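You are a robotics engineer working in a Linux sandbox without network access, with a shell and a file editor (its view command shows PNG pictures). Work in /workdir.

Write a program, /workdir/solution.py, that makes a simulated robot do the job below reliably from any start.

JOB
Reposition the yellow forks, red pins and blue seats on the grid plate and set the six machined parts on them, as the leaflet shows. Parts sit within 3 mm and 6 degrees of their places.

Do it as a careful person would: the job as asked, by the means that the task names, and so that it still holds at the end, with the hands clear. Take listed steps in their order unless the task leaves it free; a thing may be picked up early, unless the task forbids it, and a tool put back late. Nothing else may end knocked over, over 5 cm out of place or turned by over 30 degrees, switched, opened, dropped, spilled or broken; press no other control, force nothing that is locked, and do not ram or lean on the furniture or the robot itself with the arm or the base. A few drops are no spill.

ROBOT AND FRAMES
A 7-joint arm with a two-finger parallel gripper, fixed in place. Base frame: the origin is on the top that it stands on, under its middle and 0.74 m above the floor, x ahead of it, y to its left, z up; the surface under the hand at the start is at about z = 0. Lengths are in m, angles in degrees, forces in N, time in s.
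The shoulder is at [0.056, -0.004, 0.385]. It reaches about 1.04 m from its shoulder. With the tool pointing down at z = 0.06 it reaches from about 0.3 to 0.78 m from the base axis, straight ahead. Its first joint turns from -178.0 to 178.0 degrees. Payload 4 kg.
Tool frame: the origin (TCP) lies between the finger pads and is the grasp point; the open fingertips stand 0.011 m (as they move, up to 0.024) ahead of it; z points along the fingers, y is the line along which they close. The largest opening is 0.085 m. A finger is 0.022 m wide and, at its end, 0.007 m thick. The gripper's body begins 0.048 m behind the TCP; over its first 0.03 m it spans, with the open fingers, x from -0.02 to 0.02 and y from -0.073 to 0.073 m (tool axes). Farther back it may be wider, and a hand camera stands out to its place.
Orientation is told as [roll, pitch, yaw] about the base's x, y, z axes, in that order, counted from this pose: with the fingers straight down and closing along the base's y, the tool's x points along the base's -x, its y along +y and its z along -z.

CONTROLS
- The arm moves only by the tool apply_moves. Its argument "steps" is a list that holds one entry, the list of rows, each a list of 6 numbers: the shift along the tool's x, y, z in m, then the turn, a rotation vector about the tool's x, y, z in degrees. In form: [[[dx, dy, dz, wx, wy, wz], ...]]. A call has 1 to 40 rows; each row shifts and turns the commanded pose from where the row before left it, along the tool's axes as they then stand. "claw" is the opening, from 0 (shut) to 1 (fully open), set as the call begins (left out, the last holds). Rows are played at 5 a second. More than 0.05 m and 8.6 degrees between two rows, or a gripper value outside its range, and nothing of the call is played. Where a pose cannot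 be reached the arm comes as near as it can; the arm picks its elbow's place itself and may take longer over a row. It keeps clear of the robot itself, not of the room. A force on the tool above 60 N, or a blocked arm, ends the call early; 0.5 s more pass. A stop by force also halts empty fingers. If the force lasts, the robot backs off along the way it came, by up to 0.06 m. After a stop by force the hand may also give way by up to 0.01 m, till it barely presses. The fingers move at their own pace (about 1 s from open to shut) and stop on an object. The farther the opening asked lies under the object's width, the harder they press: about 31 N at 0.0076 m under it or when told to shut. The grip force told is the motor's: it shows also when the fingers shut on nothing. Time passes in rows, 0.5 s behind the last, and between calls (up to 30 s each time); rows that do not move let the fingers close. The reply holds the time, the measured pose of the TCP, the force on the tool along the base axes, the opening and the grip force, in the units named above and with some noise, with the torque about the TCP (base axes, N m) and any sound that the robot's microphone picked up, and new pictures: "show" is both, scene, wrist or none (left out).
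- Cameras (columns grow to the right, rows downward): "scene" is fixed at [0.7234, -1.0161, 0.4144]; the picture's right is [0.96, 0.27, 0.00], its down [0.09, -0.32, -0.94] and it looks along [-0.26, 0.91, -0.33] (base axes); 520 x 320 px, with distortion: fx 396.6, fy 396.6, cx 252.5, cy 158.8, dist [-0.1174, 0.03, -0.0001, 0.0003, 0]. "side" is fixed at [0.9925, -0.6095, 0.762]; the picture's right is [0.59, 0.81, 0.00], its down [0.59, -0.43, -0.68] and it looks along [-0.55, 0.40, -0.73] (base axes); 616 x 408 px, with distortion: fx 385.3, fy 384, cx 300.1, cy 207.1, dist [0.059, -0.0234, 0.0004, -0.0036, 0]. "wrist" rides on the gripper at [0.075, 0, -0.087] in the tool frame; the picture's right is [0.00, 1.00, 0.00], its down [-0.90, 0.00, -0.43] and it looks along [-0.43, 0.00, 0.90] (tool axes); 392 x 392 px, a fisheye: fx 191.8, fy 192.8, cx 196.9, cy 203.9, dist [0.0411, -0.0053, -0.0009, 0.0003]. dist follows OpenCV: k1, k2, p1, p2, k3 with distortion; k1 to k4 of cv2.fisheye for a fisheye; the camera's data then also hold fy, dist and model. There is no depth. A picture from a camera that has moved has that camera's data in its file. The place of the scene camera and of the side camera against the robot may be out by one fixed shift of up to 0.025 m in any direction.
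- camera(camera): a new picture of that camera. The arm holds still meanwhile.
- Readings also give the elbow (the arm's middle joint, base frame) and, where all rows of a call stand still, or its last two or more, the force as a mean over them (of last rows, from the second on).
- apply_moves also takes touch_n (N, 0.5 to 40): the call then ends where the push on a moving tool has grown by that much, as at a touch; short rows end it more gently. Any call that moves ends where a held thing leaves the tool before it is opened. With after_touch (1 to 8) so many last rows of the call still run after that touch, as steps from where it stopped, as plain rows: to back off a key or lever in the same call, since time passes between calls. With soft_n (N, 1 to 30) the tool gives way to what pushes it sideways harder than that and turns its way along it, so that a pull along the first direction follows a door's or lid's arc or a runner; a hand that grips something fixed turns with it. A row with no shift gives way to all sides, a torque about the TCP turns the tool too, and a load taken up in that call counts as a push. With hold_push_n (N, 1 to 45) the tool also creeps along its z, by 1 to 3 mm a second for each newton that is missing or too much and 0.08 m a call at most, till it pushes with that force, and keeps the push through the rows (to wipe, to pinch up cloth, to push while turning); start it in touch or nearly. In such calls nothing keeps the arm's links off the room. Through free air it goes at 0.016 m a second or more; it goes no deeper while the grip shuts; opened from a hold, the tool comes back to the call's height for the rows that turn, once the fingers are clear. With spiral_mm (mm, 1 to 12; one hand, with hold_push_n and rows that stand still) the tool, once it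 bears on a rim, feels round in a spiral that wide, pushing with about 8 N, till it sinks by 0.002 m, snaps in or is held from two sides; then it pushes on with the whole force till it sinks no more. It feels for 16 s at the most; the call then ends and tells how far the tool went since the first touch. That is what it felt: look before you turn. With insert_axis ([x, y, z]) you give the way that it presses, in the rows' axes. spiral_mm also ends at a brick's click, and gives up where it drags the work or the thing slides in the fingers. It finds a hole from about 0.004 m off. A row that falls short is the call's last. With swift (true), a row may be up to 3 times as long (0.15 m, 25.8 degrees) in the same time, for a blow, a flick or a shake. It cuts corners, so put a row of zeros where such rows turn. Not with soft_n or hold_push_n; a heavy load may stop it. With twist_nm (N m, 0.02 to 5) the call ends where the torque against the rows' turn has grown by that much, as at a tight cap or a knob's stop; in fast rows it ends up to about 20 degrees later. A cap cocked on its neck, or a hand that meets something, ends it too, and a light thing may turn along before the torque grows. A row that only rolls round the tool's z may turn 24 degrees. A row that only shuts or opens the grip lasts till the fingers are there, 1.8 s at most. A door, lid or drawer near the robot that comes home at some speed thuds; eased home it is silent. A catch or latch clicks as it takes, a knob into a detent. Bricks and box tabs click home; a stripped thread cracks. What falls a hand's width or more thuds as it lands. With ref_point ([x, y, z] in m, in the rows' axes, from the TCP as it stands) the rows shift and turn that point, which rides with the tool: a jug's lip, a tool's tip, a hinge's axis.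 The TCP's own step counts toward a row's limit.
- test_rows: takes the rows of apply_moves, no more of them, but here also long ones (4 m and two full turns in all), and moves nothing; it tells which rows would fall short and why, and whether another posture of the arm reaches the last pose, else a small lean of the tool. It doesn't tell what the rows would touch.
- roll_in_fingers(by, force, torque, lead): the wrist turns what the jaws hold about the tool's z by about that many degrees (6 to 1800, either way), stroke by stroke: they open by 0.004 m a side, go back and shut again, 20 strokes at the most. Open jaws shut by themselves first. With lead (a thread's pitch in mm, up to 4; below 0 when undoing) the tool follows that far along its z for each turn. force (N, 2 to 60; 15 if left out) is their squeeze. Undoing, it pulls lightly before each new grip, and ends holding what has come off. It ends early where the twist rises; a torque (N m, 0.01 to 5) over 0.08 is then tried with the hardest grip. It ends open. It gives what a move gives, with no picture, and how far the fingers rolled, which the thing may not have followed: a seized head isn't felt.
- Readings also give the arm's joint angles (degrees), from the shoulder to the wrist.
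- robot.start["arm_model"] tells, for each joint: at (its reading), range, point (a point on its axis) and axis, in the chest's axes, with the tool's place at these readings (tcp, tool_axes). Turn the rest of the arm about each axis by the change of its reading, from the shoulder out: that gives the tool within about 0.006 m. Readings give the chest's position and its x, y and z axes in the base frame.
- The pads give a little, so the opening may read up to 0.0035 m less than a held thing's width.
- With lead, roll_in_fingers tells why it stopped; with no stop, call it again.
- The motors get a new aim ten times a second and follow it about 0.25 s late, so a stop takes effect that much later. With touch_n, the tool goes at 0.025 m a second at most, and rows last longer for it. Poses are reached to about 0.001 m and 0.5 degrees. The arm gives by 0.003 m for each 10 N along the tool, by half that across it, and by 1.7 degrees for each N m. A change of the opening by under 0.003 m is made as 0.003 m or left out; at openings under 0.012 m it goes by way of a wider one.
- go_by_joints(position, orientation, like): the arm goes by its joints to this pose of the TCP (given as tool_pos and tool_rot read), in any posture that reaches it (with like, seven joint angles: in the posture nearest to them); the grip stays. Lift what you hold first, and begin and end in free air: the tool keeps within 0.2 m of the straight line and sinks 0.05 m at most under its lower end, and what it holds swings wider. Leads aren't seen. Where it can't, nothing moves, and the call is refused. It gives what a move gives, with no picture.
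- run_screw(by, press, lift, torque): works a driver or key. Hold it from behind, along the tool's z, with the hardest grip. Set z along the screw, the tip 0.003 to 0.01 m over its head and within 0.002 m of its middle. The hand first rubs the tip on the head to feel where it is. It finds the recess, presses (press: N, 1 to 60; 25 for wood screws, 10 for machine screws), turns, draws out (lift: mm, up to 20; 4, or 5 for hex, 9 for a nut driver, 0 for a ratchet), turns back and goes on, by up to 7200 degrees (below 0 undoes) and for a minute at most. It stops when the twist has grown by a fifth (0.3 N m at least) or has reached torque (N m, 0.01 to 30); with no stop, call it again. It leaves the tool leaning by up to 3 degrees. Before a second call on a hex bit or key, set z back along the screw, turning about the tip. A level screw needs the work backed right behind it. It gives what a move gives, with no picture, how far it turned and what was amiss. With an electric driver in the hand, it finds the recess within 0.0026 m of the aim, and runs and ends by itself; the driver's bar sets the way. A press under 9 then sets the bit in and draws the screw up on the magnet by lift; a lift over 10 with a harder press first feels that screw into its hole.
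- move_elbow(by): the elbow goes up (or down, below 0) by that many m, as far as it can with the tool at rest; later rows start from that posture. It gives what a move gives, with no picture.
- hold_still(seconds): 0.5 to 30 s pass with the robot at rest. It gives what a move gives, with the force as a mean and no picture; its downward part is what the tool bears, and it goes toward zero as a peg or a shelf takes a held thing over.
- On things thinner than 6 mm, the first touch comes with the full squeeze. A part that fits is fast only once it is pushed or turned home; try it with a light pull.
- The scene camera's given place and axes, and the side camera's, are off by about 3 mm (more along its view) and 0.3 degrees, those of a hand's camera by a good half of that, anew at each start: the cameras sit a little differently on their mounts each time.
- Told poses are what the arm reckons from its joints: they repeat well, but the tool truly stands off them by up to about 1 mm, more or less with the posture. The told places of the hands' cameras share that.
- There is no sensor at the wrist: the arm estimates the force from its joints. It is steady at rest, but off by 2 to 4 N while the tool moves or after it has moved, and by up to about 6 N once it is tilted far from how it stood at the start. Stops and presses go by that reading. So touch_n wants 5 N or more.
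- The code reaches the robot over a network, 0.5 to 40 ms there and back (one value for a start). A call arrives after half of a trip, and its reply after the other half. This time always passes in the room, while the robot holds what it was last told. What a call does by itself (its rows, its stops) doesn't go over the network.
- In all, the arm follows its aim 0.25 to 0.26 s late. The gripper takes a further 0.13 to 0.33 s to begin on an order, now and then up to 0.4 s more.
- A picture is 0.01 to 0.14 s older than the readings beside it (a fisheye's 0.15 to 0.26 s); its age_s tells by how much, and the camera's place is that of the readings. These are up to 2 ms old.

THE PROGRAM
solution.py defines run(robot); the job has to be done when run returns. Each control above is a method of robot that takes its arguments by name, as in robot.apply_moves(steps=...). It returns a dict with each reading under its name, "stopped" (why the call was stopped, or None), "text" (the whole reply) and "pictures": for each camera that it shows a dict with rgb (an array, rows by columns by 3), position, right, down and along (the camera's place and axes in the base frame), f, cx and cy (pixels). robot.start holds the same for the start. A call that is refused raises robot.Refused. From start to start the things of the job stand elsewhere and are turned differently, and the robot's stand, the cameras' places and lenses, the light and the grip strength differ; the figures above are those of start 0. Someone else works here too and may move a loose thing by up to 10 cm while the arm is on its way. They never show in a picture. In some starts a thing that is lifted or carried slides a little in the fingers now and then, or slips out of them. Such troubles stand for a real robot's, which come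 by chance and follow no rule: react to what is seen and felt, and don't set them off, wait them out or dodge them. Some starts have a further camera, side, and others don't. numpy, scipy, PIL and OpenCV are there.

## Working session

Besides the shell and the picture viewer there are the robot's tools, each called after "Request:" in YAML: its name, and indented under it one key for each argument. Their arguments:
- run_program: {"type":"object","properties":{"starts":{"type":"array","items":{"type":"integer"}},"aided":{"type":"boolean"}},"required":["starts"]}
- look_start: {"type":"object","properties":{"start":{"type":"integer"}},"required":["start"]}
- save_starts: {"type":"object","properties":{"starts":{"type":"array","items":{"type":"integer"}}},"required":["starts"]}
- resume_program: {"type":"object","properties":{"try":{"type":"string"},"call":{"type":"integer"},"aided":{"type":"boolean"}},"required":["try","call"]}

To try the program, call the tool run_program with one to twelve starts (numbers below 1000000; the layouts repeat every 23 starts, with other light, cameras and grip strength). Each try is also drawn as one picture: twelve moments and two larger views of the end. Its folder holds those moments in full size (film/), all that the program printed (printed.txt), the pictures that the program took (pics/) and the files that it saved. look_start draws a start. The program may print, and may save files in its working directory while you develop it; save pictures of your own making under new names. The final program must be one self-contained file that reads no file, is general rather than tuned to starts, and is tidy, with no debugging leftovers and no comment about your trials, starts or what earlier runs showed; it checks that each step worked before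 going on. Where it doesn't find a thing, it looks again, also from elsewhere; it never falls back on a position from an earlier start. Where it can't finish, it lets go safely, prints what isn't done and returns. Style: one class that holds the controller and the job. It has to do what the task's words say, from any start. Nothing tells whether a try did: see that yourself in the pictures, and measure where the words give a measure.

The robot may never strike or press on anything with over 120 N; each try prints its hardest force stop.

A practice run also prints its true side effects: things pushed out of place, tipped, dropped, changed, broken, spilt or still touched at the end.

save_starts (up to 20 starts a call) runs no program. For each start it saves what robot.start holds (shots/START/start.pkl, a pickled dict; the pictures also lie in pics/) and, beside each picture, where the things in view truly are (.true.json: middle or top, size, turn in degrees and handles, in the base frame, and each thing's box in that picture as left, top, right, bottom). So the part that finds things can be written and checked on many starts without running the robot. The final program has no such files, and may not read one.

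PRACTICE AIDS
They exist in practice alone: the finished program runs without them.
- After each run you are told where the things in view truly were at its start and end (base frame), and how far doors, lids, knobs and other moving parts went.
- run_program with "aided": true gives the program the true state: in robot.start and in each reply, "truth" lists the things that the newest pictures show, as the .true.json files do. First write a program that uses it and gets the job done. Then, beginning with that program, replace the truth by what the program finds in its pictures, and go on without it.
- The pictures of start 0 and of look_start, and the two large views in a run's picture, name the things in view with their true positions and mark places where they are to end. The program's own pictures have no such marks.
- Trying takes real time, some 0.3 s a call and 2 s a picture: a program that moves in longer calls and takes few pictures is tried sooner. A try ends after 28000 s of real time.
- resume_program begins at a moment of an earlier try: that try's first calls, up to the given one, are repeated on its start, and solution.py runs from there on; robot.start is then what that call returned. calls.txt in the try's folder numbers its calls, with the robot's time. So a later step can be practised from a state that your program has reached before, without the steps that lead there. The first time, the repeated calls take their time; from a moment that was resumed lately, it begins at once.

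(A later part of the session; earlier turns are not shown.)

```bash
cd /workdir && cat src/l_job.py src/z_run.py
```

```text
    # -- planning

    def sits(self, thing, place, slack=1.0):
        """Whether the thing is on the place."""
        if thing.kind != place.kind:
            return False
        goals = self.plate @ place.on_plate @ symmetries(thing.kind)
        off = carry(goals, thing.shape.middle) - carry(thing.T, thing.shape.middle)
        if thing.kind in (*ROUND, "shaft"):
            axis = 0 if thing.kind == "shaft" else 2
            turned = angle_between(goals[:, :3, axis], thing.T[:3, axis])
        else:
            turned = twist(goals, thing.T)
        return bool(np.any((np.linalg.norm(off, axis=1) < 2.4 * MM * slack) & (turned < 4.5 * slack)))

    def is_placed(self, thing):
        return any(self.sits(thing, place) for place in self.places)

    def filled(self, place):
        return any(self.sits(thing, place) for thing in self.things)

    def stations(self, thing, places, room, without=()):
        """The stations at those of the places that no stray thing covers."""
        strays = [carry(t.T, t.shape.skin) for t in self.things
                  if not any(t is other for other in (thing, *without)) and not self.is_placed(t)]
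        strays = np.concatenate(strays or [np.full((1, 3), 9.0)]) @ [1, 1j, 0]
        stations = []
        for place in places:
            T = place.T if place.on_plate is None else self.plate @ place.on_plate
            near = strays[abs(strays - T[:2, 3] @ [1, 1j]) < 0.1]
            if abs(near[:, None] - carry(T, thing.shape.skin) @ [1, 1j, 0]).min(initial=1) > 4 * MM:
                stations.append(make_station(thing, T, room, self.bans))
                stations[-1].place = place
        return stations

    def stopovers(self, thing, room, keep_off=()):
        """Free holes and places on the bench where the thing can be left for a while."""
        holes = []
        for place in hole_places(thing.kind):
            at = carry(self.plate @ place.on_plate, thing.shape.skin)
            if room.transit[map_cells(at)].max() < PLATE_TOP + MARGINS[3] + MM:
                holes.append((abs(np.linalg.norm(at.mean(0)[:2]) - 0.48), place, at.mean(0)))
        holes = [place for _, place, at in sorted(holes, key=lambda h: h[0])
                 if all(np.linalg.norm(at - point) > 0.11 for point in keep_off)]
        ways = [way for lie, way in zip(LYING[thing.kind], thing.shape.ways) if lie in STABLE[thing.kind]]
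        bench = [Record(on_plate=None, T=shifted(T, spot)) for spot in free_spots(room, self.plate, 3, keep_off)
                 for way in ways for T in way.T[::3]]
        return holes[:30 if thing.kind == "fork" else 6] + bench

    def plan(self, thing, places, regrip=2 * REGRIP_COST, without=()):
        """The cost and the first move of the best way for a thing to one of the places.

        Stopovers are considered if the direct way costs more than regrip.
        """
        room = self.room([thing, *without])
        start = make_station(thing, thing.T, room, self.bans, self.tool)
        ends = self.stations(thing, places, room, without)
        way = cheapest_way(thing, start, [], ends)
        if way[0] > regrip and ends and np.isfinite(start.best).any():
            stops = self.stations(thing, self.stopovers(thing, room), room, without)
            way = min(way, cheapest_way(thing, start, stops, ends), key=lambda w: w[0])
        return way

    def plan_with_grasp(self, move):
        """A move that suits the way in which the held thing now sits, or None."""
        hold = inverse(self.grasp)[None]
        grips = Record(hold=hold, heads=hold, width=np.array([move.width]), cost=np.zeros(1), family=np.zeros(1, int))
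        thing = Record(kind=self.held.kind, shape=Record(**{**vars(self.held.shape), "grips": grips}))
        room = self.room()
        for places in ([move.place], self.stopovers(thing, room)):
            ends = self.stations(thing, places, room, [self.held])
            cost, new = cheapest_way(thing, in_the_hand(self.tool @ self.grasp), [], ends)
            if new is not None:
                return new
        return None

    def blockers(self, thing, places):
        """Stray things without which there would be a way for the thing."""
        points = [carry(thing.T, thing.shape.middle)] + [(self.plate @ place.on_plate)[:3, 3] for place in places]
        gaps = [(min(np.linalg.norm(carry(t.T, t.shape.skin) - point, axis=1).min() for point in points), t)
                for t in self.things if t is not thing and not self.is_placed(t)]
        near = [t for gap, t in sorted(gaps, key=lambda g: g[0]) if gap < 0.17]
        if not near or self.plan(thing, places, without=near)[1] is None:
            return []
        for other in near[::-1]:
            fewer = [t for t in near if t is not other]
            if self.plan(thing, places, without=fewer)[1] is not None:
                near = fewer
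        return near

    # -- handling

    def hover(self, thing, move):
        """Goes to just short of a grip and looks.  Tells whether the thing and its neighbours are still there."""
        try:
            self.travel(move.pick @ pose(p=-BACK_OFF * Z), claw=move.opening / MAX_OPENING)
        except Trouble:
            self.bans.append(move.pick)
            raise
        view = self.picture()
        if not self.confirm(thing, view):
            return False
        gone = self.review([view])
        if gone:
            self.search(carry(gone[0].T, gone[0].shape.middle), [view])
        return not gone

    def pick(self, thing, move):
        """Grips the thing from the pose over it and lifts it clear."""
        near = move.pick @ pose(p=-14 * MM * Z)
        self.glide([move.pick @ pose(p=-BACK_OFF * Z), near], step=0.012, claw=move.opening / MAX_OPENING)
        self.glide([move.pick], step=0.005, touch_n=10)
        tool = self.tool
        if self.is_at(move.pick, 3.5 * MM, 3):
            self.open_to(0)
        if not -4.5 * MM < self.opening - move.width < 3 * MM:
            self.bans.append(move.pick)
            self.withdraw(move.opening)
            self.find_anew(thing)
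            raise Trouble(f"the grip on the {thing.kind} failed")
        off = carry(inverse(move.pick), tool[:3, 3]) * [1, 0, 1]
        self.held, self.picked = thing, tool
        self.grasp = self.gripped = inverse(move.hold @ pose(p=off))
        self.glide([shifted(self.tool, 18 * MM * Z)], step=0.01)
        rise = np.concatenate([carry(shifted(self.tool, h * Z), self.load_points()) for h in (0.02, 0.04, 0.06, 0.09)])
        if stand_distance(rise).min() < 6 * MM:
            self.glide([self.tool @ pose(p=-BACK_OFF * Z)], step=0.015)

    def withdraw(self, opening):
        """Opens the fingers and draws them back."""
        if self.held is not None:
            self.held.T, self.held = self.tool @ self.grasp, None
        self.open_to(opening)
        self.glide([self.tool @ pose(p=-BACK_OFF * Z)], step=0.02, rest=1)

    def measure_grasp(self, view, trust):
        """Sees how the thing sits in the fingers.

        It counts as sitting as it was gripped unless the picture says otherwise;
        the more trust there is, the plainer the picture has to show a turn.
        """
        shape, axes, pivot = self.held.shape, self.tool[:3, :3], self.tool @ pose(p=10 * MM * Z)
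        gripped, last, turned = self.tool @ self.gripped, self.tool @ self.grasp, axes @ self.picked[:3, :3].T
        downs = [-Z] + [-turned[:, 2]] * bool(turned[2, 2] < 0.8)
        starts = [shifted(pivot @ pose(turn(Y, angle)) @ inverse(pivot) @ last, slide) for angle in (0, -12, 12, -25, 25)
                  for slide in [0 * Z] + [far * MM * down for far in (5, 10, 16) for down in downs]]
        fits = [fit_pose(shape, gripped, [view], (1.5, 1.5, 0.6, 0.7, 0.7, 1), turned, 4)]
        fits += [fit_pose(shape, start, [view], (4, 0.7, 4, 2, 6, 2), axes, 6) for start in starts]
        trust *= soft(fits[0][1], 0.3, 0.2)
        merits = [quality + ends_agree(shape, T, [view]) / 3 - trust * min(twist(T, gripped) / 55, 0.3) - 0.1 * (k > 0)
                  for k, (T, quality) in enumerate(fits)]
        T, quality = fits[np.argmax(merits)]
        if quality > 0.3:
            self.grasp = inverse(self.tool) @ T

    def aim(self, move, plate):
        """The tool's pose that sets the held thing on its place."""
        goal = plate @ inverse(self.plate) @ move.goal
        if self.held.kind in (*ROUND, "shaft"):
            axis, play = (X, 0.1) if self.held.kind == "shaft" else (Z, 20)
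            spins = pose(turn(axis, np.arange(-play, play, 0.25)))
            goal = goal @ spins[np.argmin(twist(goal @ spins, self.tool @ self.grasp))]
        return goal @ inverse(self.grasp)

    def push_home(self, home, depth):
        """Slides the held thing down onto its place.  Tells whether it got there."""
        press = MM if self.held.kind == "shaft" else 3.5 * MM
        self.glide([shifted(home, (depth + 3 * MM) * Z)], step=0.01)
        self.glide([shifted(home, (depth - 2 * MM) * Z), shifted(home, -press * Z)], step=0.003, touch_n=15)
        if self.tool[2, 3] - home[2, 3] > 3 * MM:
            self.note(self.robot.apply_moves(steps=[[[0.0] * 6] * 5], hold_push_n=10, spiral_mm=4,
                                             insert_axis=(-self.tool[2, :3]).tolist()))
        return self.tool[2, 3] - home[2, 3] < 3 * MM

    def lower(self, goal):
        """Takes the held thing to the bench, feels for it and lets go."""
        self.travel(shifted(goal, 0.015 * Z))
        self.glide([shifted(goal, -0.035 * Z)], step=0.004, touch_n=10)
        self.grasp = inverse(self.tool) @ shifted(self.tool @ self.grasp, (goal - self.tool)[2, 3] * Z)
        self.glide([shifted(self.tool, MM * Z)])
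        self.withdraw(self.opening + ROOM_TO_OPEN)

    def put(self, move):
        """Carries the held thing to its place, sets it there and lets go."""
        planned, home, trust = self.grasp, move.goal @ inverse(self.grasp), 1.0
        for _ in range(7):
            if move.place.on_plate is None:
                return self.lower(home)
            over = (move.place.depth + 19 * MM) * Z
            if self.is_at(shifted(home, over), 0.04, 25):
                rise = max(0, home[2, 3] + over[2] - self.tool[2, 3])
                self.glide([shifted(self.tool, rise * Z), shifted(home, over)], step=0.01, rest=1)
            else:
                self.travel(shifted(home, over))
            view = self.picture()
            self.measure_grasp(view, trust)
            middle = self.held.shape.middle
            if np.linalg.norm(carry(planned, middle) - carry(self.grasp, middle)) > 4 * MM or twist(planned, self.grasp) > 8:
                planned, move = self.grasp, self.plan_with_grasp(move)
                if move is None:
                    break
                home = move.goal @ inverse(self.grasp)
                continue
            home = self.aim(move, plate_as_seen(view, self.plate))
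            if self.is_at(shifted(home, over), 5 * MM, 5):
                if self.push_home(home, move.place.depth):
                    self.glide([shifted(self.tool, MM * Z)])
                    return self.withdraw(move.width + ROOM_TO_OPEN)
                trust /= 3
        raise Trouble(f"the {self.held.kind} did not go onto its place")

    def set_down(self):
        """Lowers the held thing onto a free spot of the bench; it may hang lower in the fingers than it was gripped."""
        self.grasp = inverse(self.tool) @ shifted(self.tool @ self.grasp, -0.02 * Z)
        for spot in free_spots(self.room(), self.plate, 3):
            for R in (self.tool[:3, :3], turn(Z, heading(spot) - heading(self.tool[:3, 3])) @ self.tool[:3, :3],
                      turn(Z, heading(spot) + 90) @ DOWN):
                at = self.load_points() @ R.T
                goal = pose(R, spot - at[np.argmin(at[:, 2])])
                if np.isfinite(postures(goal)[1]).any():
                    return self.lower(goal)
        raise Trouble("no free spot was found on the bench")

    def recover(self):
        """After a mishap: empties the hand, and finds what it held."""
        thing, self.reading = self.held, self.robot.hold_still(seconds=1.0)
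        if self.opening > 2.5 * MM:
            self.glide([shifted(self.tool, 0.03 * Z)], step=0.015)
            self.set_down()
            self.confirm(thing, self.picture())
        else:
            self.held, spot = None, self.tool[:3, 3]
            self.forget(thing)
            above = shifted(self.tool, max(0.03, 0.13 - spot[2]) * Z)
            if not self.glide([above], step=0.02):
                self.glide([above], step=0.02)
            self.open_to(MAX_OPENING)
            self.search(spot)

    def drag(self, thing):
        """Draws a thing that can't be gripped toward more room, with the fingertips on its back."""
        tool, by = plan_drag(thing, self.room([thing]), self.plate)
        if tool is None:
            raise Trouble(f"no grip was found for the {thing.kind}")
        self.open_to(0)
        self.travel(shifted(tool, 0.015 * Z))
        self.glide([shifted(tool, -4 * MM * Z)], step=0.003, touch_n=6)
        self.glide([shifted(self.tool, by)], step=0.004, hold_push_n=6, insert_axis=(-self.tool[2, :3]).tolist())
        self.glide([shifted(self.tool, 0.05 * Z)], step=0.02)
        self.open_to(MAX_OPENING)

    # -- the job

    def bring(self, thing, places):
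        """Makes the first move of the thing's way to one of the places.  Tells whether there is a way."""
        if thing.lead < 0.3 and (view := self.look_at(carry(thing.T, thing.shape.middle), 0.17)):
            if not self.confirm(thing, view):
                return True
        for looks in range(5):
            move = self.plan(thing, places, REGRIP_COST * (2 if thing is not self.last else 5))[1]
            if move is None:
                return False
            if not (looks and self.is_at(move.pick @ pose(p=-BACK_OFF * Z), 15 * MM, 16)):
                planned = thing.T
                if not self.hover(thing, move):
                    break
                if looks < 2 or mean_shift(thing.shape, planned, thing.T) > 2.5 * MM:
                    continue
            self.pick(thing, move)
            self.bans.append(move.goal @ move.hold)
            self.put(move)
            self.bans, self.last = [], thing
            self.confirm(thing, self.squared(self.picture()))
            break
        return True

    def make_way(self, thing, places):
        """Where no grip suits: looks more closely; after that, moves what is in the way or drags the thing free."""
        middle = carry(thing.T, thing.shape.middle)
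        if np.linalg.norm(self.studied - middle) < 8 * MM:
            busy = [middle] + [(self.plate @ place.on_plate)[:3, 3] for place in self.places]
            blockers = self.blockers(thing, places)
            if any(self.bring(other, self.stopovers(other, self.room([other]), busy)) for other in blockers):
                return
            thing = (blockers + [thing])[0]
            self.drag(thing)
        self.studied, self.bans = middle, []
        self.find_anew(thing)

    def advance(self, places):
        """Does the next thing toward filling the places."""
        spare = [t for t in self.things if t.kind == places[0].kind and not self.is_placed(t)]
        if not spare:
            return self.search(self.plate[:3, 3])
        costs = np.array([self.plan(thing, places, np.inf)[0] for thing in spare])
        # Awkward things go first, while the plate is still empty round their places.
        order = np.argsort(np.where(costs < 2 * REGRIP_COST, -costs, -np.inf))
        order = sorted(order, key=lambda k: spare[k] is not self.last)
        if not any(self.bring(spare[k], places) for k in order):
            self.make_way(spare[order[0]], places)

    def open_places(self):
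        """The unfilled places of the first step that isn't done."""
        unfilled = ([p for p in step if not self.filled(p)] for step in self.steps)
        return next((places for places in unfilled if places), [])

    def fill_places(self):
        tries = {}
        while places := self.open_places():
            name = places[0].kind, len(places)
            tries[name] = tries.get(name, 0) + 1
            if tries[name] > 24:
                raise Trouble(f"the {places[0].kind} would not go on")
            try:
                self.recover() if self.held else self.advance(places)
            except (Trouble, self.robot.Refused) as trouble:
                print(f"Trying again: {trouble}.")

    def inspect(self):
        """Looks once more at the machined parts; each can only lie right if what bears it does."""
        views = [self.look_at(carry(self.plate, [x, y, 0.02]), 0.22) for x, y in ((-0.09, -0.01), (0.12, 0.05))]
        views = [self.squared(view) for view in views if view is not None]
        for thing in [t for t in self.things if t.kind not in PEGGED]:
            middle = carry(thing.T, thing.shape.middle)
            near = self.clear_views(thing, views)
            if not near or not self.is_placed(fit := self.refit(thing, near[:1])) or fit.quality < 0.45:
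                view = self.look_at(middle, 0.17, unlike=near)
                if view is not None:
                    self.confirm(thing, self.squared(view))

    def leave(self):
        """Lets go of whatever is in the hand and lifts the hand clear."""
        for _ in range(3):
            try:
                if self.held:
                    self.recover()
                return self.glide([shifted(self.tool, max(0, 0.2 - self.tool[2, 3]) * Z)], claw=1.0)
            except (Trouble, self.robot.Refused) as trouble:
                print(f"While letting go: {trouble}.")

    def do_job(self):
        try:
            self.take_stock()
            for _ in range(3):
                self.fill_places()
                self.inspect()
                if not self.open_places():
                    break
        except (Trouble, self.robot.Refused) as trouble:
            print(f"Stopping: {trouble}.")
        finally:
            self.leave()
        undone = [p for p in self.places if not self.filled(p)]
        print("Not done: " + ", ".join(f"{p.kind} at {'-'.join(p.holes)}" for p in undone) if undone else "All is in place.")


def run(robot):
    FixtureSetter(robot).do_job()
```

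```bash
cd /workdir && cat src/g_arm.py src/h_plan.py
```

```text
# ---------------------------------------------------------------- arm and hand

SHOULDER = np.array([0.06, 0.0, 0.3848])
UPPER_ARM, ELBOW_OFFSET, FOREARM, WRIST_TO_TCP = 0.4208, 0.0118, 0.3144, 0.3095
HALF_TURN = np.diag([-1.0, -1.0, 1.0])
MAX_OPENING, FAR = 85 * MM, 0.8
SLANTS = np.array([turn(Z, way) @ turn(Y, lean) @ turn(Z, spin) @ DOWN for lean in (0, 18, 34, 48)
                   for way in range(0, 360 if lean else 1, 30) for spin in range(0, 360, 30)])


def forward(q):
    """Tool pose, elbow and wrist for joint angles."""
    upper_arm = turn(Z, q[..., 0]) @ turn(Y, q[..., 1])
    forearm = upper_arm @ turn(Z, -q[..., 2]) @ turn(Y, q[..., 3])
    elbow = SHOULDER + upper_arm @ [0, -ELBOW_OFFSET, UPPER_ARM]
    wrist = elbow + forearm @ [0, ELBOW_OFFSET, FOREARM]
    R = forearm @ turn(Z, -q[..., 4]) @ turn(Y, q[..., 5]) @ turn(Z, -q[..., 6]) @ HALF_TURN
    return pose(R, wrist + WRIST_TO_TCP * R[..., 2]), elbow, wrist


def postures(T):
    """The two elbow-up postures (n x 2 x 7) for tool poses, and how strained each is."""
    T = T.reshape(-1, 4, 4)
    w = T[:, :3, 3] - WRIST_TO_TCP * T[:, :3, 2] - SHOULDER
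    cosine = (np.sum(w * w, 1) - UPPER_ARM ** 2 - FOREARM ** 2) / (2 * UPPER_ARM * FOREARM)
    bend = np.arccos(np.clip(cosine, -1, 1))
    out = np.hypot(w[:, 0], w[:, 1])
    lean = np.arctan2(out, w[:, 2]) - np.arctan2(FOREARM * np.sin(bend), UPPER_ARM + FOREARM * np.cos(bend))
    M = turn(Y, -np.degrees(lean + bend)) @ turn(Z, -heading(w)) @ T[:, :3, :3] @ HALF_TURN
    q = np.degrees(np.stack([np.arctan2(w[:, 1], w[:, 0]), lean, 0 * bend, bend, -np.arctan2(M[:, 1, 2], M[:, 0, 2]),
                             np.arccos(np.clip(M[:, 2, 2], -1, 1)), -np.arctan2(M[:, 2, 1], -M[:, 2, 0])], 1))
    q = np.stack([q, wrap(q * [1, 1, 1, 1, 1, -1, 1] + [0, 0, 0, 0, 180, 0, 180])], 1)
    a = abs(q)
    spare = np.min([150 - a[..., 0], 120 - a[..., 1], a[..., 3] - 12, 142 - a[..., 3],
                    167 - a[..., 4], 113 - a[..., 5], 167 - a[..., 6]], 0)
    strain = np.clip(1 - spare / 15, 0, 1) + 0.8 * np.clip(1 - a[..., 5] / 22, 0, 1)
    return q, np.where((spare > 0) & (out > 0.12)[:, None], strain, np.inf)


def tip_reach(width):
    """How far the fingertips stand ahead of the TCP at an opening."""
    return 11 * MM + 0.95 * (np.sqrt(0.0571 ** 2 - (width / 2 - 0.0049) ** 2) - 0.043)


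def hand_boxes(width):
    """The hand as boxes in the tool frame: two corners and a spacing for points on it."""
    w, tip = width / 2 / MM, tip_reach(width) / MM
    finger = [((-11, w, tip - 6), (11, w + 7.5, tip), 6), ((-11, w, tip - 38), (11, w + 13.5, tip - 6), 8),
              ((-19, w + 2, -50), (19, w + 32, tip - 36), 10), ((-19, 0, -100), (19, max(w + 31, 68), -48), 12)]
    mirrored = [((a[0], -b[1], a[2]), (b[0], -a[1], b[2]), s) for a, b, s in finger]
    body = [((-34, -34, -165), (34, 34, -100), 14), ((-56, -17, -127), (38, 17, -86), 14),
            ((63, -16, -122), (97, 16, -85), 12), ((36, -46, -172), (81, 46, -136), 16)]
    return [(np.array(a) * MM, np.array(b) * MM, s * MM) for a, b, s in finger + mirrored + body]


@functools.lru_cache(64)
def hand_points(width, boxes=range(12)):
    """Points all over the hand's surface."""
    points = []
    for low, high, spacing in (hand_boxes(width)[k] for k in boxes):
        axes = [np.linspace(a, b, int(np.ceil((b - a) / spacing)) + 1) for a, b in zip(low, high)]
        cells = np.stack(np.meshgrid(*axes), -1).reshape(-1, 3)
        points.append(cells[np.any(np.isclose(cells, low) | np.isclose(cells, high), 1)])
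    return np.concatenate(points)


def behind_box(eye, points, low, high):
    """Whether the line from the eye to each point passes through a box."""
    way = points - eye
    way = np.where(abs(way) < 1e-9, 1e-9, way)
    a, b = (low - eye) / way, (high - eye) / way
    enter, leave = np.minimum(a, b).max(-1), np.maximum(a, b).min(-1)
    return (enter < leave) & (enter < 1) & (leave > 0)


# ---------------------------------------------------------------- the room

PLATFORM = np.array([[-0.09, -0.135, 0.068], [0.125, 0.235, 0.1]])
COLUMNS = [((0, 0), 0.115, 0.07), ((-0.05, 0.185), 0.035, 2.0), (SHOULDER[:2], 0.06, 0.45)]
STAND_BOXES = [PLATFORM] + [np.array([[x - r, y - r, 0.07], [x + r, y + r, top]]) for (x, y), r, top in COLUMNS[1:]]
CELL, MAP_CORNER, MAP_SIZE = 2 * MM, np.array([-0.5, -1.0]), (1000, 900)
MARGINS, FLOOR_GAP = np.array([2, 5, 10, 24]) * MM, 1.2 * MM


def stand_distance(points):
    """How far the points are from the robot's own stand."""
    gap = np.linalg.norm(np.maximum(np.maximum(PLATFORM[0] - points, points - PLATFORM[1]), 0), axis=-1)
    for middle, radius, top in COLUMNS:
        aside = np.hypot(points[..., 0] - middle[0], points[..., 1] - middle[1]) - radius
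        gap = np.minimum(gap, np.maximum(aside, points[..., 2] - top))
    return gap


def map_cells(points):
    cells = ((points[..., :2] - MAP_CORNER) / CELL + 0.5).astype(np.int32)
    return np.clip(cells[..., 1], 0, MAP_SIZE[0] - 1), np.clip(cells[..., 0], 0, MAP_SIZE[1] - 1)


def map_grid(z=0.0):
    return level_grid(*[MAP_CORNER[k] + CELL * np.arange(MAP_SIZE[1 - k]) for k in (0, 1)], z)


def widened(heights, by):
    if by > 6 * CELL:
        coarse = cv2.dilate(heights, np.ones((4, 4), np.uint8), anchor=(0, 0))[::4, ::4]
        return np.kron(widened(coarse, by / 4) if by <= 24 * CELL else widened(widened(coarse, by / 8), by / 8),
                       np.ones((4, 4), np.float32))
    return cv2.dilate(heights, cv2.getStructuringElement(cv2.MORPH_ELLIPSE, (2 * round(by / CELL) + 1,) * 2))


def make_room(floor, walls, solids):
    """Height maps of all that is in the way, with growing margins round it."""
    tops = walls.copy()
    for points in solids:
        np.maximum.at(tops, map_cells(points), points[:, 2].astype(np.float32))
    tops[tops <= 0] = -1
    layers = [np.maximum(widened(floor, min(m, 4 * MM)) + FLOOR_GAP, widened(tops, m) + m) for m in MARGINS[:3]]
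    both = np.maximum(tops, floor)
    return Record(floor=floor, tops=both, layers=np.stack(layers, -1).astype(np.float32),
                  transit=widened(both, MARGINS[3]) + MARGINS[3], arm=widened(both, 0.056) + 0.05,
                  to_back=cv2.distanceTransform((walls < 0.5).astype(np.uint8), cv2.DIST_L2, 3) * CELL)


def crowding(room, points):
    """How tightly sets of points (n x m x 3) pass what is in the way: 0 if freely, inf if not at all."""
    under = (room.layers[map_cells(points)] > points[..., 2:]).any(1)
    cost = np.where(under[:, 0], np.inf, under[:, 1] * 1.5 + under[:, 2] * 0.5)
    near = np.isfinite(cost) & (points[..., 0].min(1) < PLATFORM[1, 0] + 0.03)
    gap = stand_distance(points[near]).min(1, initial=1)
    cost[near] += np.where(gap < 5 * MM, np.inf, 2 * np.clip(1 - gap / 0.025, 0, 1))
    return cost


def arm_crowding(room, q):
    """How tightly the arm's links, in each posture, pass the room and the stand: 0 if freely, inf if not at all."""
    T, elbow, wrist = forward(q)
    flange = carry(T, [0, 0, -0.19])
    points = np.concatenate([np.linspace(a, b, 5, axis=-2) for a, b in ((elbow, wrist), (wrist, flange))], -2)
    cells = map_cells(points)
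    clear = ((room.arm[cells] < points[..., 2]) & (stand_distance(points) > 0.06)).all(-1)
    gap = (room.to_back[cells][..., :5] - np.linspace(0.17, 0.09, 5)).min(-1)
    return np.where(clear, np.maximum(-gap, 0) / 0.03, np.inf)


def way_clear(room, qa, qb, points):
    """Whether the hand's points and the arm pass freely as the joints go from qa to qb."""
    q = np.linspace(qa, qb, 2 + int(abs(qb - qa).max() / 2.5))
    at = carry(forward(q)[0], points)
    return bool(np.all(np.maximum(room.transit[map_cells(at)], 0.045) < at[..., 2]) and stand_distance(at).min() > 0.02
                and np.isfinite(arm_crowding(room, q)).all())


def ways_off(T, room, points):
    """Free postures that the hand gets to from a pose by rising, straight or aslant.

    Each comes with a cost, and with whether the joints have room to spare all the way.
    """
    lifts, fine = np.array([0, 0.025, 0.05, 0.08, 0.12, 0.16, 0.21, 0.27, 0.34]), np.arange(0.008, 0.34, 0.008)
    found = []
    for slant in (0, 0.6, -0.6) + (-2,) * bool(np.hypot(*T[:2, 3]) > FAR):
        way = Z + slant * unit(T[:3, 3] * [1, 1, 0])
        tight = crowding(room, carry(shifted(T, fine[:, None] * way), points))
        blocked = (np.isinf(tight) | (tight > max(tight[0], 1)) & (slant < -1)) & (slant != 0)
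        tops = shifted(T, lifts[:, None] * way)
        q, strain = postures(tops)
        # What is dropped from high up and far out may bounce out of reach.
        costs = lifts * (5 + 60 * np.maximum(np.hypot(*tops[:, :2, 3].T) - FAR, 0)) + 1.2 * (slant != 0)
        for k, w in itertools.product(range(np.sum(lifts < fine[blocked].min(initial=1))), (0, 1)):
            if (k == 0 or np.isfinite(strain[k, w]) or 25 < q[k, w, 3] < 144) and abs(q[k, w] - q[0, w]).max() < 100 \
                    and (k or not slant) and way_clear(room, q[k, w], q[k, w], points):
                found.append((costs[k] + min(strain[:k + 1, w].max(), 1), q[k, w], np.isfinite(strain[:k + 1, w]).all()))
    return found


def find_route(room, points, starts, ends):
    """Postures that lead from one of the starts to one of the ends (each with a cost), clear of everything."""
    pairs = sorted(((abs(b - a).max() / 60 + first + second, a, b) for first, a in starts for second, b in ends),
                   key=lambda pair: pair[0])
    for _, a, b in pairs[:60] + pairs[60::5]:
        if way_clear(room, a, b, points):
            return [a, b]
    for (_, a, b), swing in itertools.product(pairs[::len(pairs) // 25 + 1], (0, -25, 25, -50, 50)):
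        via = np.array([(a[0] + b[0]) / 2 + swing, 15, 0, 85, *(a[4:] + b[4:]) / 2])
        if way_clear(room, a, via, points) and way_clear(room, via, b, points):
            return [a, via, b]
    return None


# ---------------------------------------------------------------- choosing grips
# Faces to grip (mm): closing direction, width, middle, half the contact's size
# along one direction in the pads' plane and across it, and a cost.

FACES = {"fork": [(s * X, 68, (0, 15.2, 47), Z, 21, 6.5, 0) for s in (1, -1)]
         + [(s * Y, 13.7, (0, 15.2, 44), Z, 8, 30, 0) for s in (1, -1)]
         + [(s * Y, 13.7, (x, 15.2, 56), Z, 16, 10, 1) for s in (1, -1) for x in (-22, 22)]
         + [(s * X, 80, (0, 4.2, 17.6), Y, 17, 4.5, 3) for s in (1, -1)],
         "pin": [(Y, 23.7, (0, 0, 20.6), Z, 7.4, 0, 0)] + [(s * Z, 46.5, (0, 0, 23.5), X, 2, 2, 3) for s in (1, -1)],
         "seat": [(Y, 37.8, (0, 0, 24), Z, 11, 0, 0)],
         "shaft": [(Y, 27.7, (0, 0, 0), X, 34, 0, 0), (Z, 24, (0, 0, 0), X, 34, 6.5, 0),
                   (Y, 27.7, (22, 0, 0), X, 12, 0, 1), (Z, 24, (22, 0, 0), X, 12, 6.5, 1)],
         "pillow block": [(Y, 32, (0, 0, 26), Z, 17, 18, 0), (X, 36, (0, 0, 24), Z, 10, 15, 0)],
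         "tie bar": [(Y, 21.8, (0, 0, 7.5), X, 34, 7, 0), (Z, 15, (0, 0, 7.5), X, 34, 10, 0),
                     (Y, 21.8, (32, 0, 7.5), X, 20, 7, 1), (Z, 15, (32, 0, 7.5), X, 20, 10, 1)],
         **dict.fromkeys(ROUND[2:], [(Y, 34, (0, 0, 34.1), Z, 4.4, 0, 0), (Y, 28, (0, 0, 15), Z, 14, 0, 2)]
                         + [(s * Z, 38.6, (0, 0, 19.3), X, 9, 9, 2) for s in (1, -1)])}
BACK_OFF, DRAG, REGRIP_COST = 55 * MM, 36 * MM, 3.0
ROOM_TO_OPEN, LEAST_ROOM = 10 * MM, 4.5 * MM
MOST_SKEW = 24 * 37 * MM  # degrees askew times width: the wider a thing, the less the closing fingers can turn it


def make_grips(kind, shape):
    """All sound grips on the thing: the tool's pose in its frame, the width and a cost.

    Grips that differ only by a shift of the pads are one family.
    """
    holds, widths, costs, families = [], [], [], []
    for number, (closing, width, middle, along, long, wide, extra) in enumerate(FACES[kind]):
        width, middle, step = width * MM, np.array(middle) * MM, 4 if extra else 2 if kind in ROUND else 3
        patch = level_grid(np.linspace(-long, long, 21), np.linspace(-wide, wide, 5), 0).reshape(-1, 3) * MM
        patch = middle + patch @ [along, np.cross(closing, along), closing]
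        R = turn(closing, np.arange(0, 360, 7.5)) @ np.stack([np.cross(closing, along), closing, along], 1)
        tip, side = tip_reach(width), 12 if wide or long > 10 else 8
        offsets = level_grid(np.arange(-side, side + 1, step), np.arange(-6, 22, step), 0)[..., [0, 2, 1]] * MM - tip * Z
        hold = pose(R[:, None, None], middle + np.einsum("aij,dxj->adxi", R, offsets))
        at = carry(inverse(hold), patch)
        share = soft(np.minimum(11 * MM - abs(at[..., 0]), 18 * MM - abs(at[..., 2] - tip + 18 * MM)), 0.5 * MM, MM) + 1e-9
        centre = np.average(at, -2, np.broadcast_to(share[..., None], at.shape))
        firm = np.average(np.linalg.norm(at - centre[..., None, :], axis=-1), -1, share) * (share.sum(-1) > 4)
        firm = np.minimum(firm / min(firm.max(), 5.5 * MM), 1)
        margin = np.minimum(14 * MM - abs(centre[..., 0]), tip - centre[..., 2])
        lever = np.linalg.norm((carry(inverse(hold), shape.inner.mean(0)) - centre)[..., ::2], axis=-1)
        cost = 3 * (1 - firm) + 1.5 * np.clip(1 - margin / (12 * MM), 0, 1) + lever / 0.05 + extra
        sound = (firm > 0.45) & (margin > 3 * MM)
        sound[sound] = touch(shape, hold[sound], swept_hand(min(width + ROOM_TO_OPEN, MAX_OPENING))) < -2 * MM
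        cost[~sound] = np.inf
        sound[:, 1:] &= cost[:, 1:] < np.minimum.accumulate(cost, 1)[:, :-1] - 0.02
        holds.append(hold[sound]), costs.append(cost[sound]), widths.append(np.full(sound.sum(), width))
        families.append(np.nonzero(sound)[0] + number * len(R))
    hold, width, cost, family = map(np.concatenate, (holds, widths, costs, families))
    _, family = np.unique(family, return_inverse=True)
    heads = [np.argmin(np.where(family == f, cost, np.inf)) for f in range(family.max() + 1)]
    return Record(hold=hold, width=width, cost=cost, family=family, heads=hold[heads])


def swept_hand(width):
    """Points on the inner side of the open hand, at its place and on the way there."""
    points = hand_points(width, range(8))
    points = points[(abs(points[:, 1]) < width / 2 + 8 * MM) & (points[:, 2] > -55 * MM)]
    return np.concatenate([points, points[points[:, 2] > 0] - 0.03 * Z])


def touch(shape, tools, points):
    """How deep the hand's points reach into the thing, for tool poses in its frame."""
    return depth_in(shape, carry(tools, points)).max(1, initial=-1)


def symmetries(kind, step=15):
    """The turns that leave the thing looking the same."""
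    if kind in ROUND:
        return pose(turn(Z, np.arange(0, 360, step)))
    if kind == "fork":
        return np.eye(4)[None]
    rolls = pose(turn(X, np.arange(0, 360, 60) if kind == "shaft" else np.zeros(1)))
    if kind == "tie bar":
        rolls = np.array([np.eye(4), pose(turn(X, 180), 15 * MM * Z)])
    return np.concatenate([rolls, pose(turn(Z, 180)) @ rolls])


def make_station(thing, T, room, bans, hand=None):
    """A pose of the thing, with a first estimate of what each grip costs there.

    Where the thing is picked up (hand is then the hand's present pose, and
    grips like it are preferred) the fingers may come in barely open, or askew
    if it lies loose, since they turn it as they close.  Grips like a ban are barred.
    """
    grips, same = thing.shape.grips, symmetries(thing.kind)
    if thing.kind in ROUND and abs(T[2, 2]) < 0.98:
        same = pose(turn(Z, np.degrees(np.arctan2(T[2, 1], T[2, 0])))) @ same
    styles = [(0, ROOM_TO_OPEN, 0)] + [(0, LEAST_ROOM, 2.5)] * (hand is not None)
    under = room.floor[map_cells(carry(T, thing.shape.inner))]
    if hand is not None and under.max() == 0 and thing.kind not in ROUND:
        styles += [(skew, ROOM_TO_OPEN + abs(skew) * 0.8 * MM, abs(skew) / 8) for skew in (-12, 12, -24, 24)]
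    middle = pose(p=carry(T, thing.shape.middle))
    poses = np.concatenate([middle @ pose(turn(Z, skew)) @ inverse(middle) @ T @ same for skew, _, _ in styles])
    askew, slack, extra = np.repeat(styles, len(same), 0).T
    tools = (poses @ grips.heads[:, None]).reshape(-1, 4, 4)
    lean = angle_between(tools[:, :3, 2], -Z)
    cost = (lean / 50) ** 2 + 2 * tools[:, 2, 1] ** 2 + np.tile(extra, len(grips.heads))
    cost += np.where(lean < 80, postures(tools @ pose(p=15 * MM * Z))[1].min(1), np.inf) * 0.5
    if hand is not None:
        cost += 0.7 * np.minimum(twist(tools, hand) / 15, 1)
    for ban in bans:
        cost[(np.linalg.norm(tools[:, :3, 3] - ban[:3, 3], axis=1) < 0.04) & (twist(tools, ban) < 12)] = np.inf
    cost = cost.reshape(-1, len(poses))[grips.family]
    up = np.einsum("ek,gkj->jge", poses[:, 2], grips.hold)
    tips = up[3] + up[2] * tip_reach(grips.width)[:, None] - 11 * MM * abs(up[0]) - grips.width[:, None] / 2 * abs(up[1])
    cost[(tips < under.min() + FLOOR_GAP) | (np.outer(grips.width, abs(askew)) > MOST_SKEW)] = np.inf
    return Record(T=T, place=None, poses=poses, askew=askew, slack=slack, room=room, cost=cost, best=cost.min(1),
                  checked=~np.isfinite(cost))


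def in_the_hand(T):
    """The station of a thing that is held already."""
    return Record(poses=T[None], slack=np.zeros(1), cost=np.zeros((1, 1)), best=np.zeros(1), checked=np.ones((1, 1), bool))


def check_grips(thing, station, g, e):
    """Adds to the costs of some grips what it takes to get the hand there and away."""
    grips, room = thing.shape.grips, station.room
    for width, slack in set(zip(grips.width[g], station.slack[e])):
        some = (grips.width[g] == width) & (station.slack[e] == slack)
        tools, opening = station.poses[e[some]] @ grips.hold[g[some]], min(width + slack, MAX_OPENING)
        q = postures(tools)[0]
        strain = np.max([postures(end)[1] for end in (tools, tools @ pose(p=-BACK_OFF * Z), shifted(tools, 0.05 * Z))], 0)
        strain = (strain + arm_crowding(room, q)).min(1)
        cost = np.where(np.isfinite(strain), 0.0, np.inf)
        hand = np.r_[hand_points(opening), hand_points(width, (0, 4))]
        for points in (hand[::7], hand, hand - 0.4 * BACK_OFF * Z, hand - BACK_OFF * Z):
            free = np.isfinite(cost)
            cost[free] = np.maximum(cost[free], crowding(room, carry(tools[free], points)))
        if slack > ROOM_TO_OPEN:
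            free = np.nonzero(np.isfinite(cost))[0]
            turned = carry(station.poses[e[some][free]], thing.shape.skin)
            cost[free[(touch(thing.shape, inverse(station.T) @ tools[free], swept_hand(opening)) > -2 * MM)
                      | (room.tops[map_cells(turned)] > turned[..., 2] + 3 * MM).any(1)]] = np.inf
        station.cost[g[some], e[some]] += cost + 0.5 * strain
    station.checked[g, e] = True
    tried = np.zeros((len(grips.heads), len(station.poses)))
    np.add.at(tried, (grips.family[g], e), np.where(np.isfinite(station.cost[g, e]), 0.01, 0.05))
    station.cost += tried[grips.family] * ~station.checked
    station.best = station.cost.min(1)


def cheapest_way(thing, start, stops, ends, patience=150):
    """The best series of moves from the start, by at most two stops, to one of the ends.

    Gives its cost and its first move, or (inf, None).
    """
    grips = thing.shape.grips
    stations = [start, *stops, *ends]
    first_end = 1 + len(stops)

    def leg_costs(k):
        usable = np.nonzero(np.isfinite(stations[k].best))[0]
        return np.min(np.array([s.best[usable] for s in stations]) + (stations[k].best + grips.cost)[usable], 1, initial=np.inf)

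    legs = np.array([leg_costs(k) for k in range(len(stations))])
    for _ in range(patience):
        ways = [((0, k), legs[0, k]) for k in range(first_end, len(stations))]
        if stops:
            last = legs[:first_end, first_end:].argmin(1) + first_end
            rest = legs[np.arange(first_end), last][1:] + REGRIP_COST
            k = np.argmin(legs[0, 1:first_end] + rest)
            ways.append(((0, k + 1, last[k + 1]), legs[0, k + 1] + rest[k]))
            both = legs[0, 1:first_end, None] + REGRIP_COST + legs[1:first_end, 1:first_end] + rest
            j, k = np.unravel_index(np.argmin(both), both.shape)
            ways.append(((0, j + 1, k + 1, last[k + 1]), both[j, k]))
        way, total = min(ways, key=lambda w: w[1], default=(None, np.inf))
        if not np.isfinite(total):
            break
        plan, changed = [], set()
        for a, b in zip(way, way[1:]):
            both = stations[a].best + stations[b].best + grips.cost
            g = np.argmin(both)
            plan.append((stations[a], g, stations[b]))
            for k in (a, b):
                s = stations[k]
                if not s.checked[g, np.argmin(s.cost[g])]:
                    usable = np.nonzero(np.isfinite(both))[0]
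                    usable = usable[np.isfinite(s.best[usable])]
                    whole = np.where(s.checked[usable], np.inf, s.cost[usable] + (both[usable] - s.best[usable])[:, None])
                    top = np.argsort(whole, axis=None)[:min(120, np.isfinite(whole).sum())]
                    check_grips(thing, s, usable[top // whole.shape[1]], top % whole.shape[1])
                    changed.add(k)
        if not changed:
            a, g, b = plan[0]
            i, j = np.argmin(a.cost[g]), np.argmin(b.cost[g])
            return total, Record(pick=a.poses[i] @ grips.hold[g], hold=grips.hold[g], width=grips.width[g],
                                 opening=min(grips.width[g] + a.slack[i], MAX_OPENING), goal=b.poses[j], place=b.place)
        for k in changed:
            legs[k] = legs[:, k] = leg_costs(k)
    return np.inf, None


# ---------------------------------------------------------------- the leaflet's steps
# Each place: what goes there, between which holes, its heading on the plate,
# the height of its origin over the plate and how far it slides home (mm).

STEPS = [[("fork", "A3 A4", -90, -13, 13), ("fork", "C3 C4", 90, -13, 13)],
         [("pin", hole, 0, -13, 13) for hole in ("A1", "B1", "C1", "D2")],
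         [("seat", hole, 0, -12.7, 13) for hole in ("E4", "F3", "G4")],
         [("pillow block", "A1 B1", 0, 16, 19)], [("tie bar", "C1 D2", 45, 16, 19)],
         [("shaft", "A3 C4", 0, 45.8, 24)],
         [("brass bush", "E4", 0, 12.7, 11)], [("steel bush", "F3", 0, 12.7, 11)], [("nylon bush", "G4", 0, 12.7, 11)]]


def make_place(kind, holes, yaw, height, depth):
    middle = np.mean([HOLES[HOLE_NAMES.index(name)] for name in holes.split()], 0)
    return Record(kind=kind, holes=holes.split(), on_plate=pose(turn(Z, yaw), middle + height * MM * Z), depth=depth * MM)


def hole_places(kind):
    """Every place in the plate's holes that a fork, a pin or a seat could take."""
    if kind != "fork":
        return [make_place(kind, name, 0, -13, 13) for name in HOLE_NAMES] * (kind in PEGGED)
    return [make_place(kind, f"{a} {b}", heading(q - p) + flip, -13, 13)
            for (a, p), (b, q) in itertools.combinations(zip(HOLE_NAMES, HOLES), 2)
            if np.linalg.norm(q - p) < 1.01 * PITCH for flip in (0, 180)]


def clearance(room, plate, level=0.0):
    """For each cell of the map, how far off the bench's edges, the stand and all above the level are."""
    grid = map_grid(0.07)
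    local = carry(inverse(plate), grid)[..., :2]
    free = (room.tops <= level) & np.all((local > BENCH[0] + 0.03) & (local < BENCH[1]), -1) & (stand_distance(grid) > 0.03)
    return cv2.distanceTransform(free.astype(np.uint8), cv2.DIST_L2, 5) * CELL


def free_spots(room, plate, count, keep_off=()):
    """Roomy places on the bench that the hand reaches well, away from some points."""
    grid, gap = map_grid()[::4, ::4], clearance(room, plate)[::4, ::4]
    merit = np.minimum(gap, 0.13) - 0.35 * abs(np.linalg.norm(grid, axis=-1) - 0.5) - (gap < 0.075)
    merit -= 0.006 * np.maximum(abs(heading(grid - SHOULDER)) - 65, 0)
    for point in keep_off:
        merit -= 0.2 * (np.linalg.norm(grid - point, axis=-1) < 0.16)
    spots = []
    while len(spots) < count and merit.max() > -0.5:
        spots.append(grid[np.unravel_index(np.argmax(merit), merit.shape)])
        merit -= np.linalg.norm(grid - spots[-1], axis=-1) < 0.14
    return spots


def plan_drag(thing, room, plate):
    """The tool's pose with the shut fingertips on the thing's back, and a shift that gains the thing room."""
    solid, skin = carry(thing.T, thing.shape.solid), carry(thing.T, thing.shape.skin)
    back = solid[solid[:, 2] > solid[:, 2].max() - 1.5 * MM].mean(0)
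    gap = np.minimum(clearance(room, plate, skin[:, 2].min() + 5 * MM), 0.04)
    shifts = turn(Z, np.arange(0, 360, 15)) @ X * DRAG
    gaps = gap[map_cells(skin + np.multiply.outer([0.2, 0.5, 1], shifts)[:, :, None])]
    gains = (gaps.mean(2) + gaps.min(2)).sum(0) - 0.01 * np.linalg.norm(back + shifts, axis=1)
    hand = hand_points(0.0)
    for by in shifts[np.argsort(-gains)[:6]]:
        R = np.tile(SLANTS, (3, 1, 1))
        aside = np.repeat([-0.15, 0, 0.15], len(SLANTS))
        tools = pose(R, back - R[:, :, 2] * tip_reach(0) + aside[:, None] * by)
        tools[:, 2, 3] += back[2] - MM - carry(tools, hand)[..., 2].min(1)
        cost = angle_between(R[:, :, 2], -Z) / 15 + 3 * aside - 0.5 * abs(R[:, :, 0] @ unit(by))
        for shift in (0.03 * Z, 0 * by, by / 2, by):
            q, strain = postures(shifted(tools, shift))
            cost += ((strain + arm_crowding(room, q)).min(1) + crowding(room, carry(shifted(tools, shift), hand))) / 3
        if np.isfinite(cost).any():
            return tools[np.argmin(cost)], by
    return None, None
```

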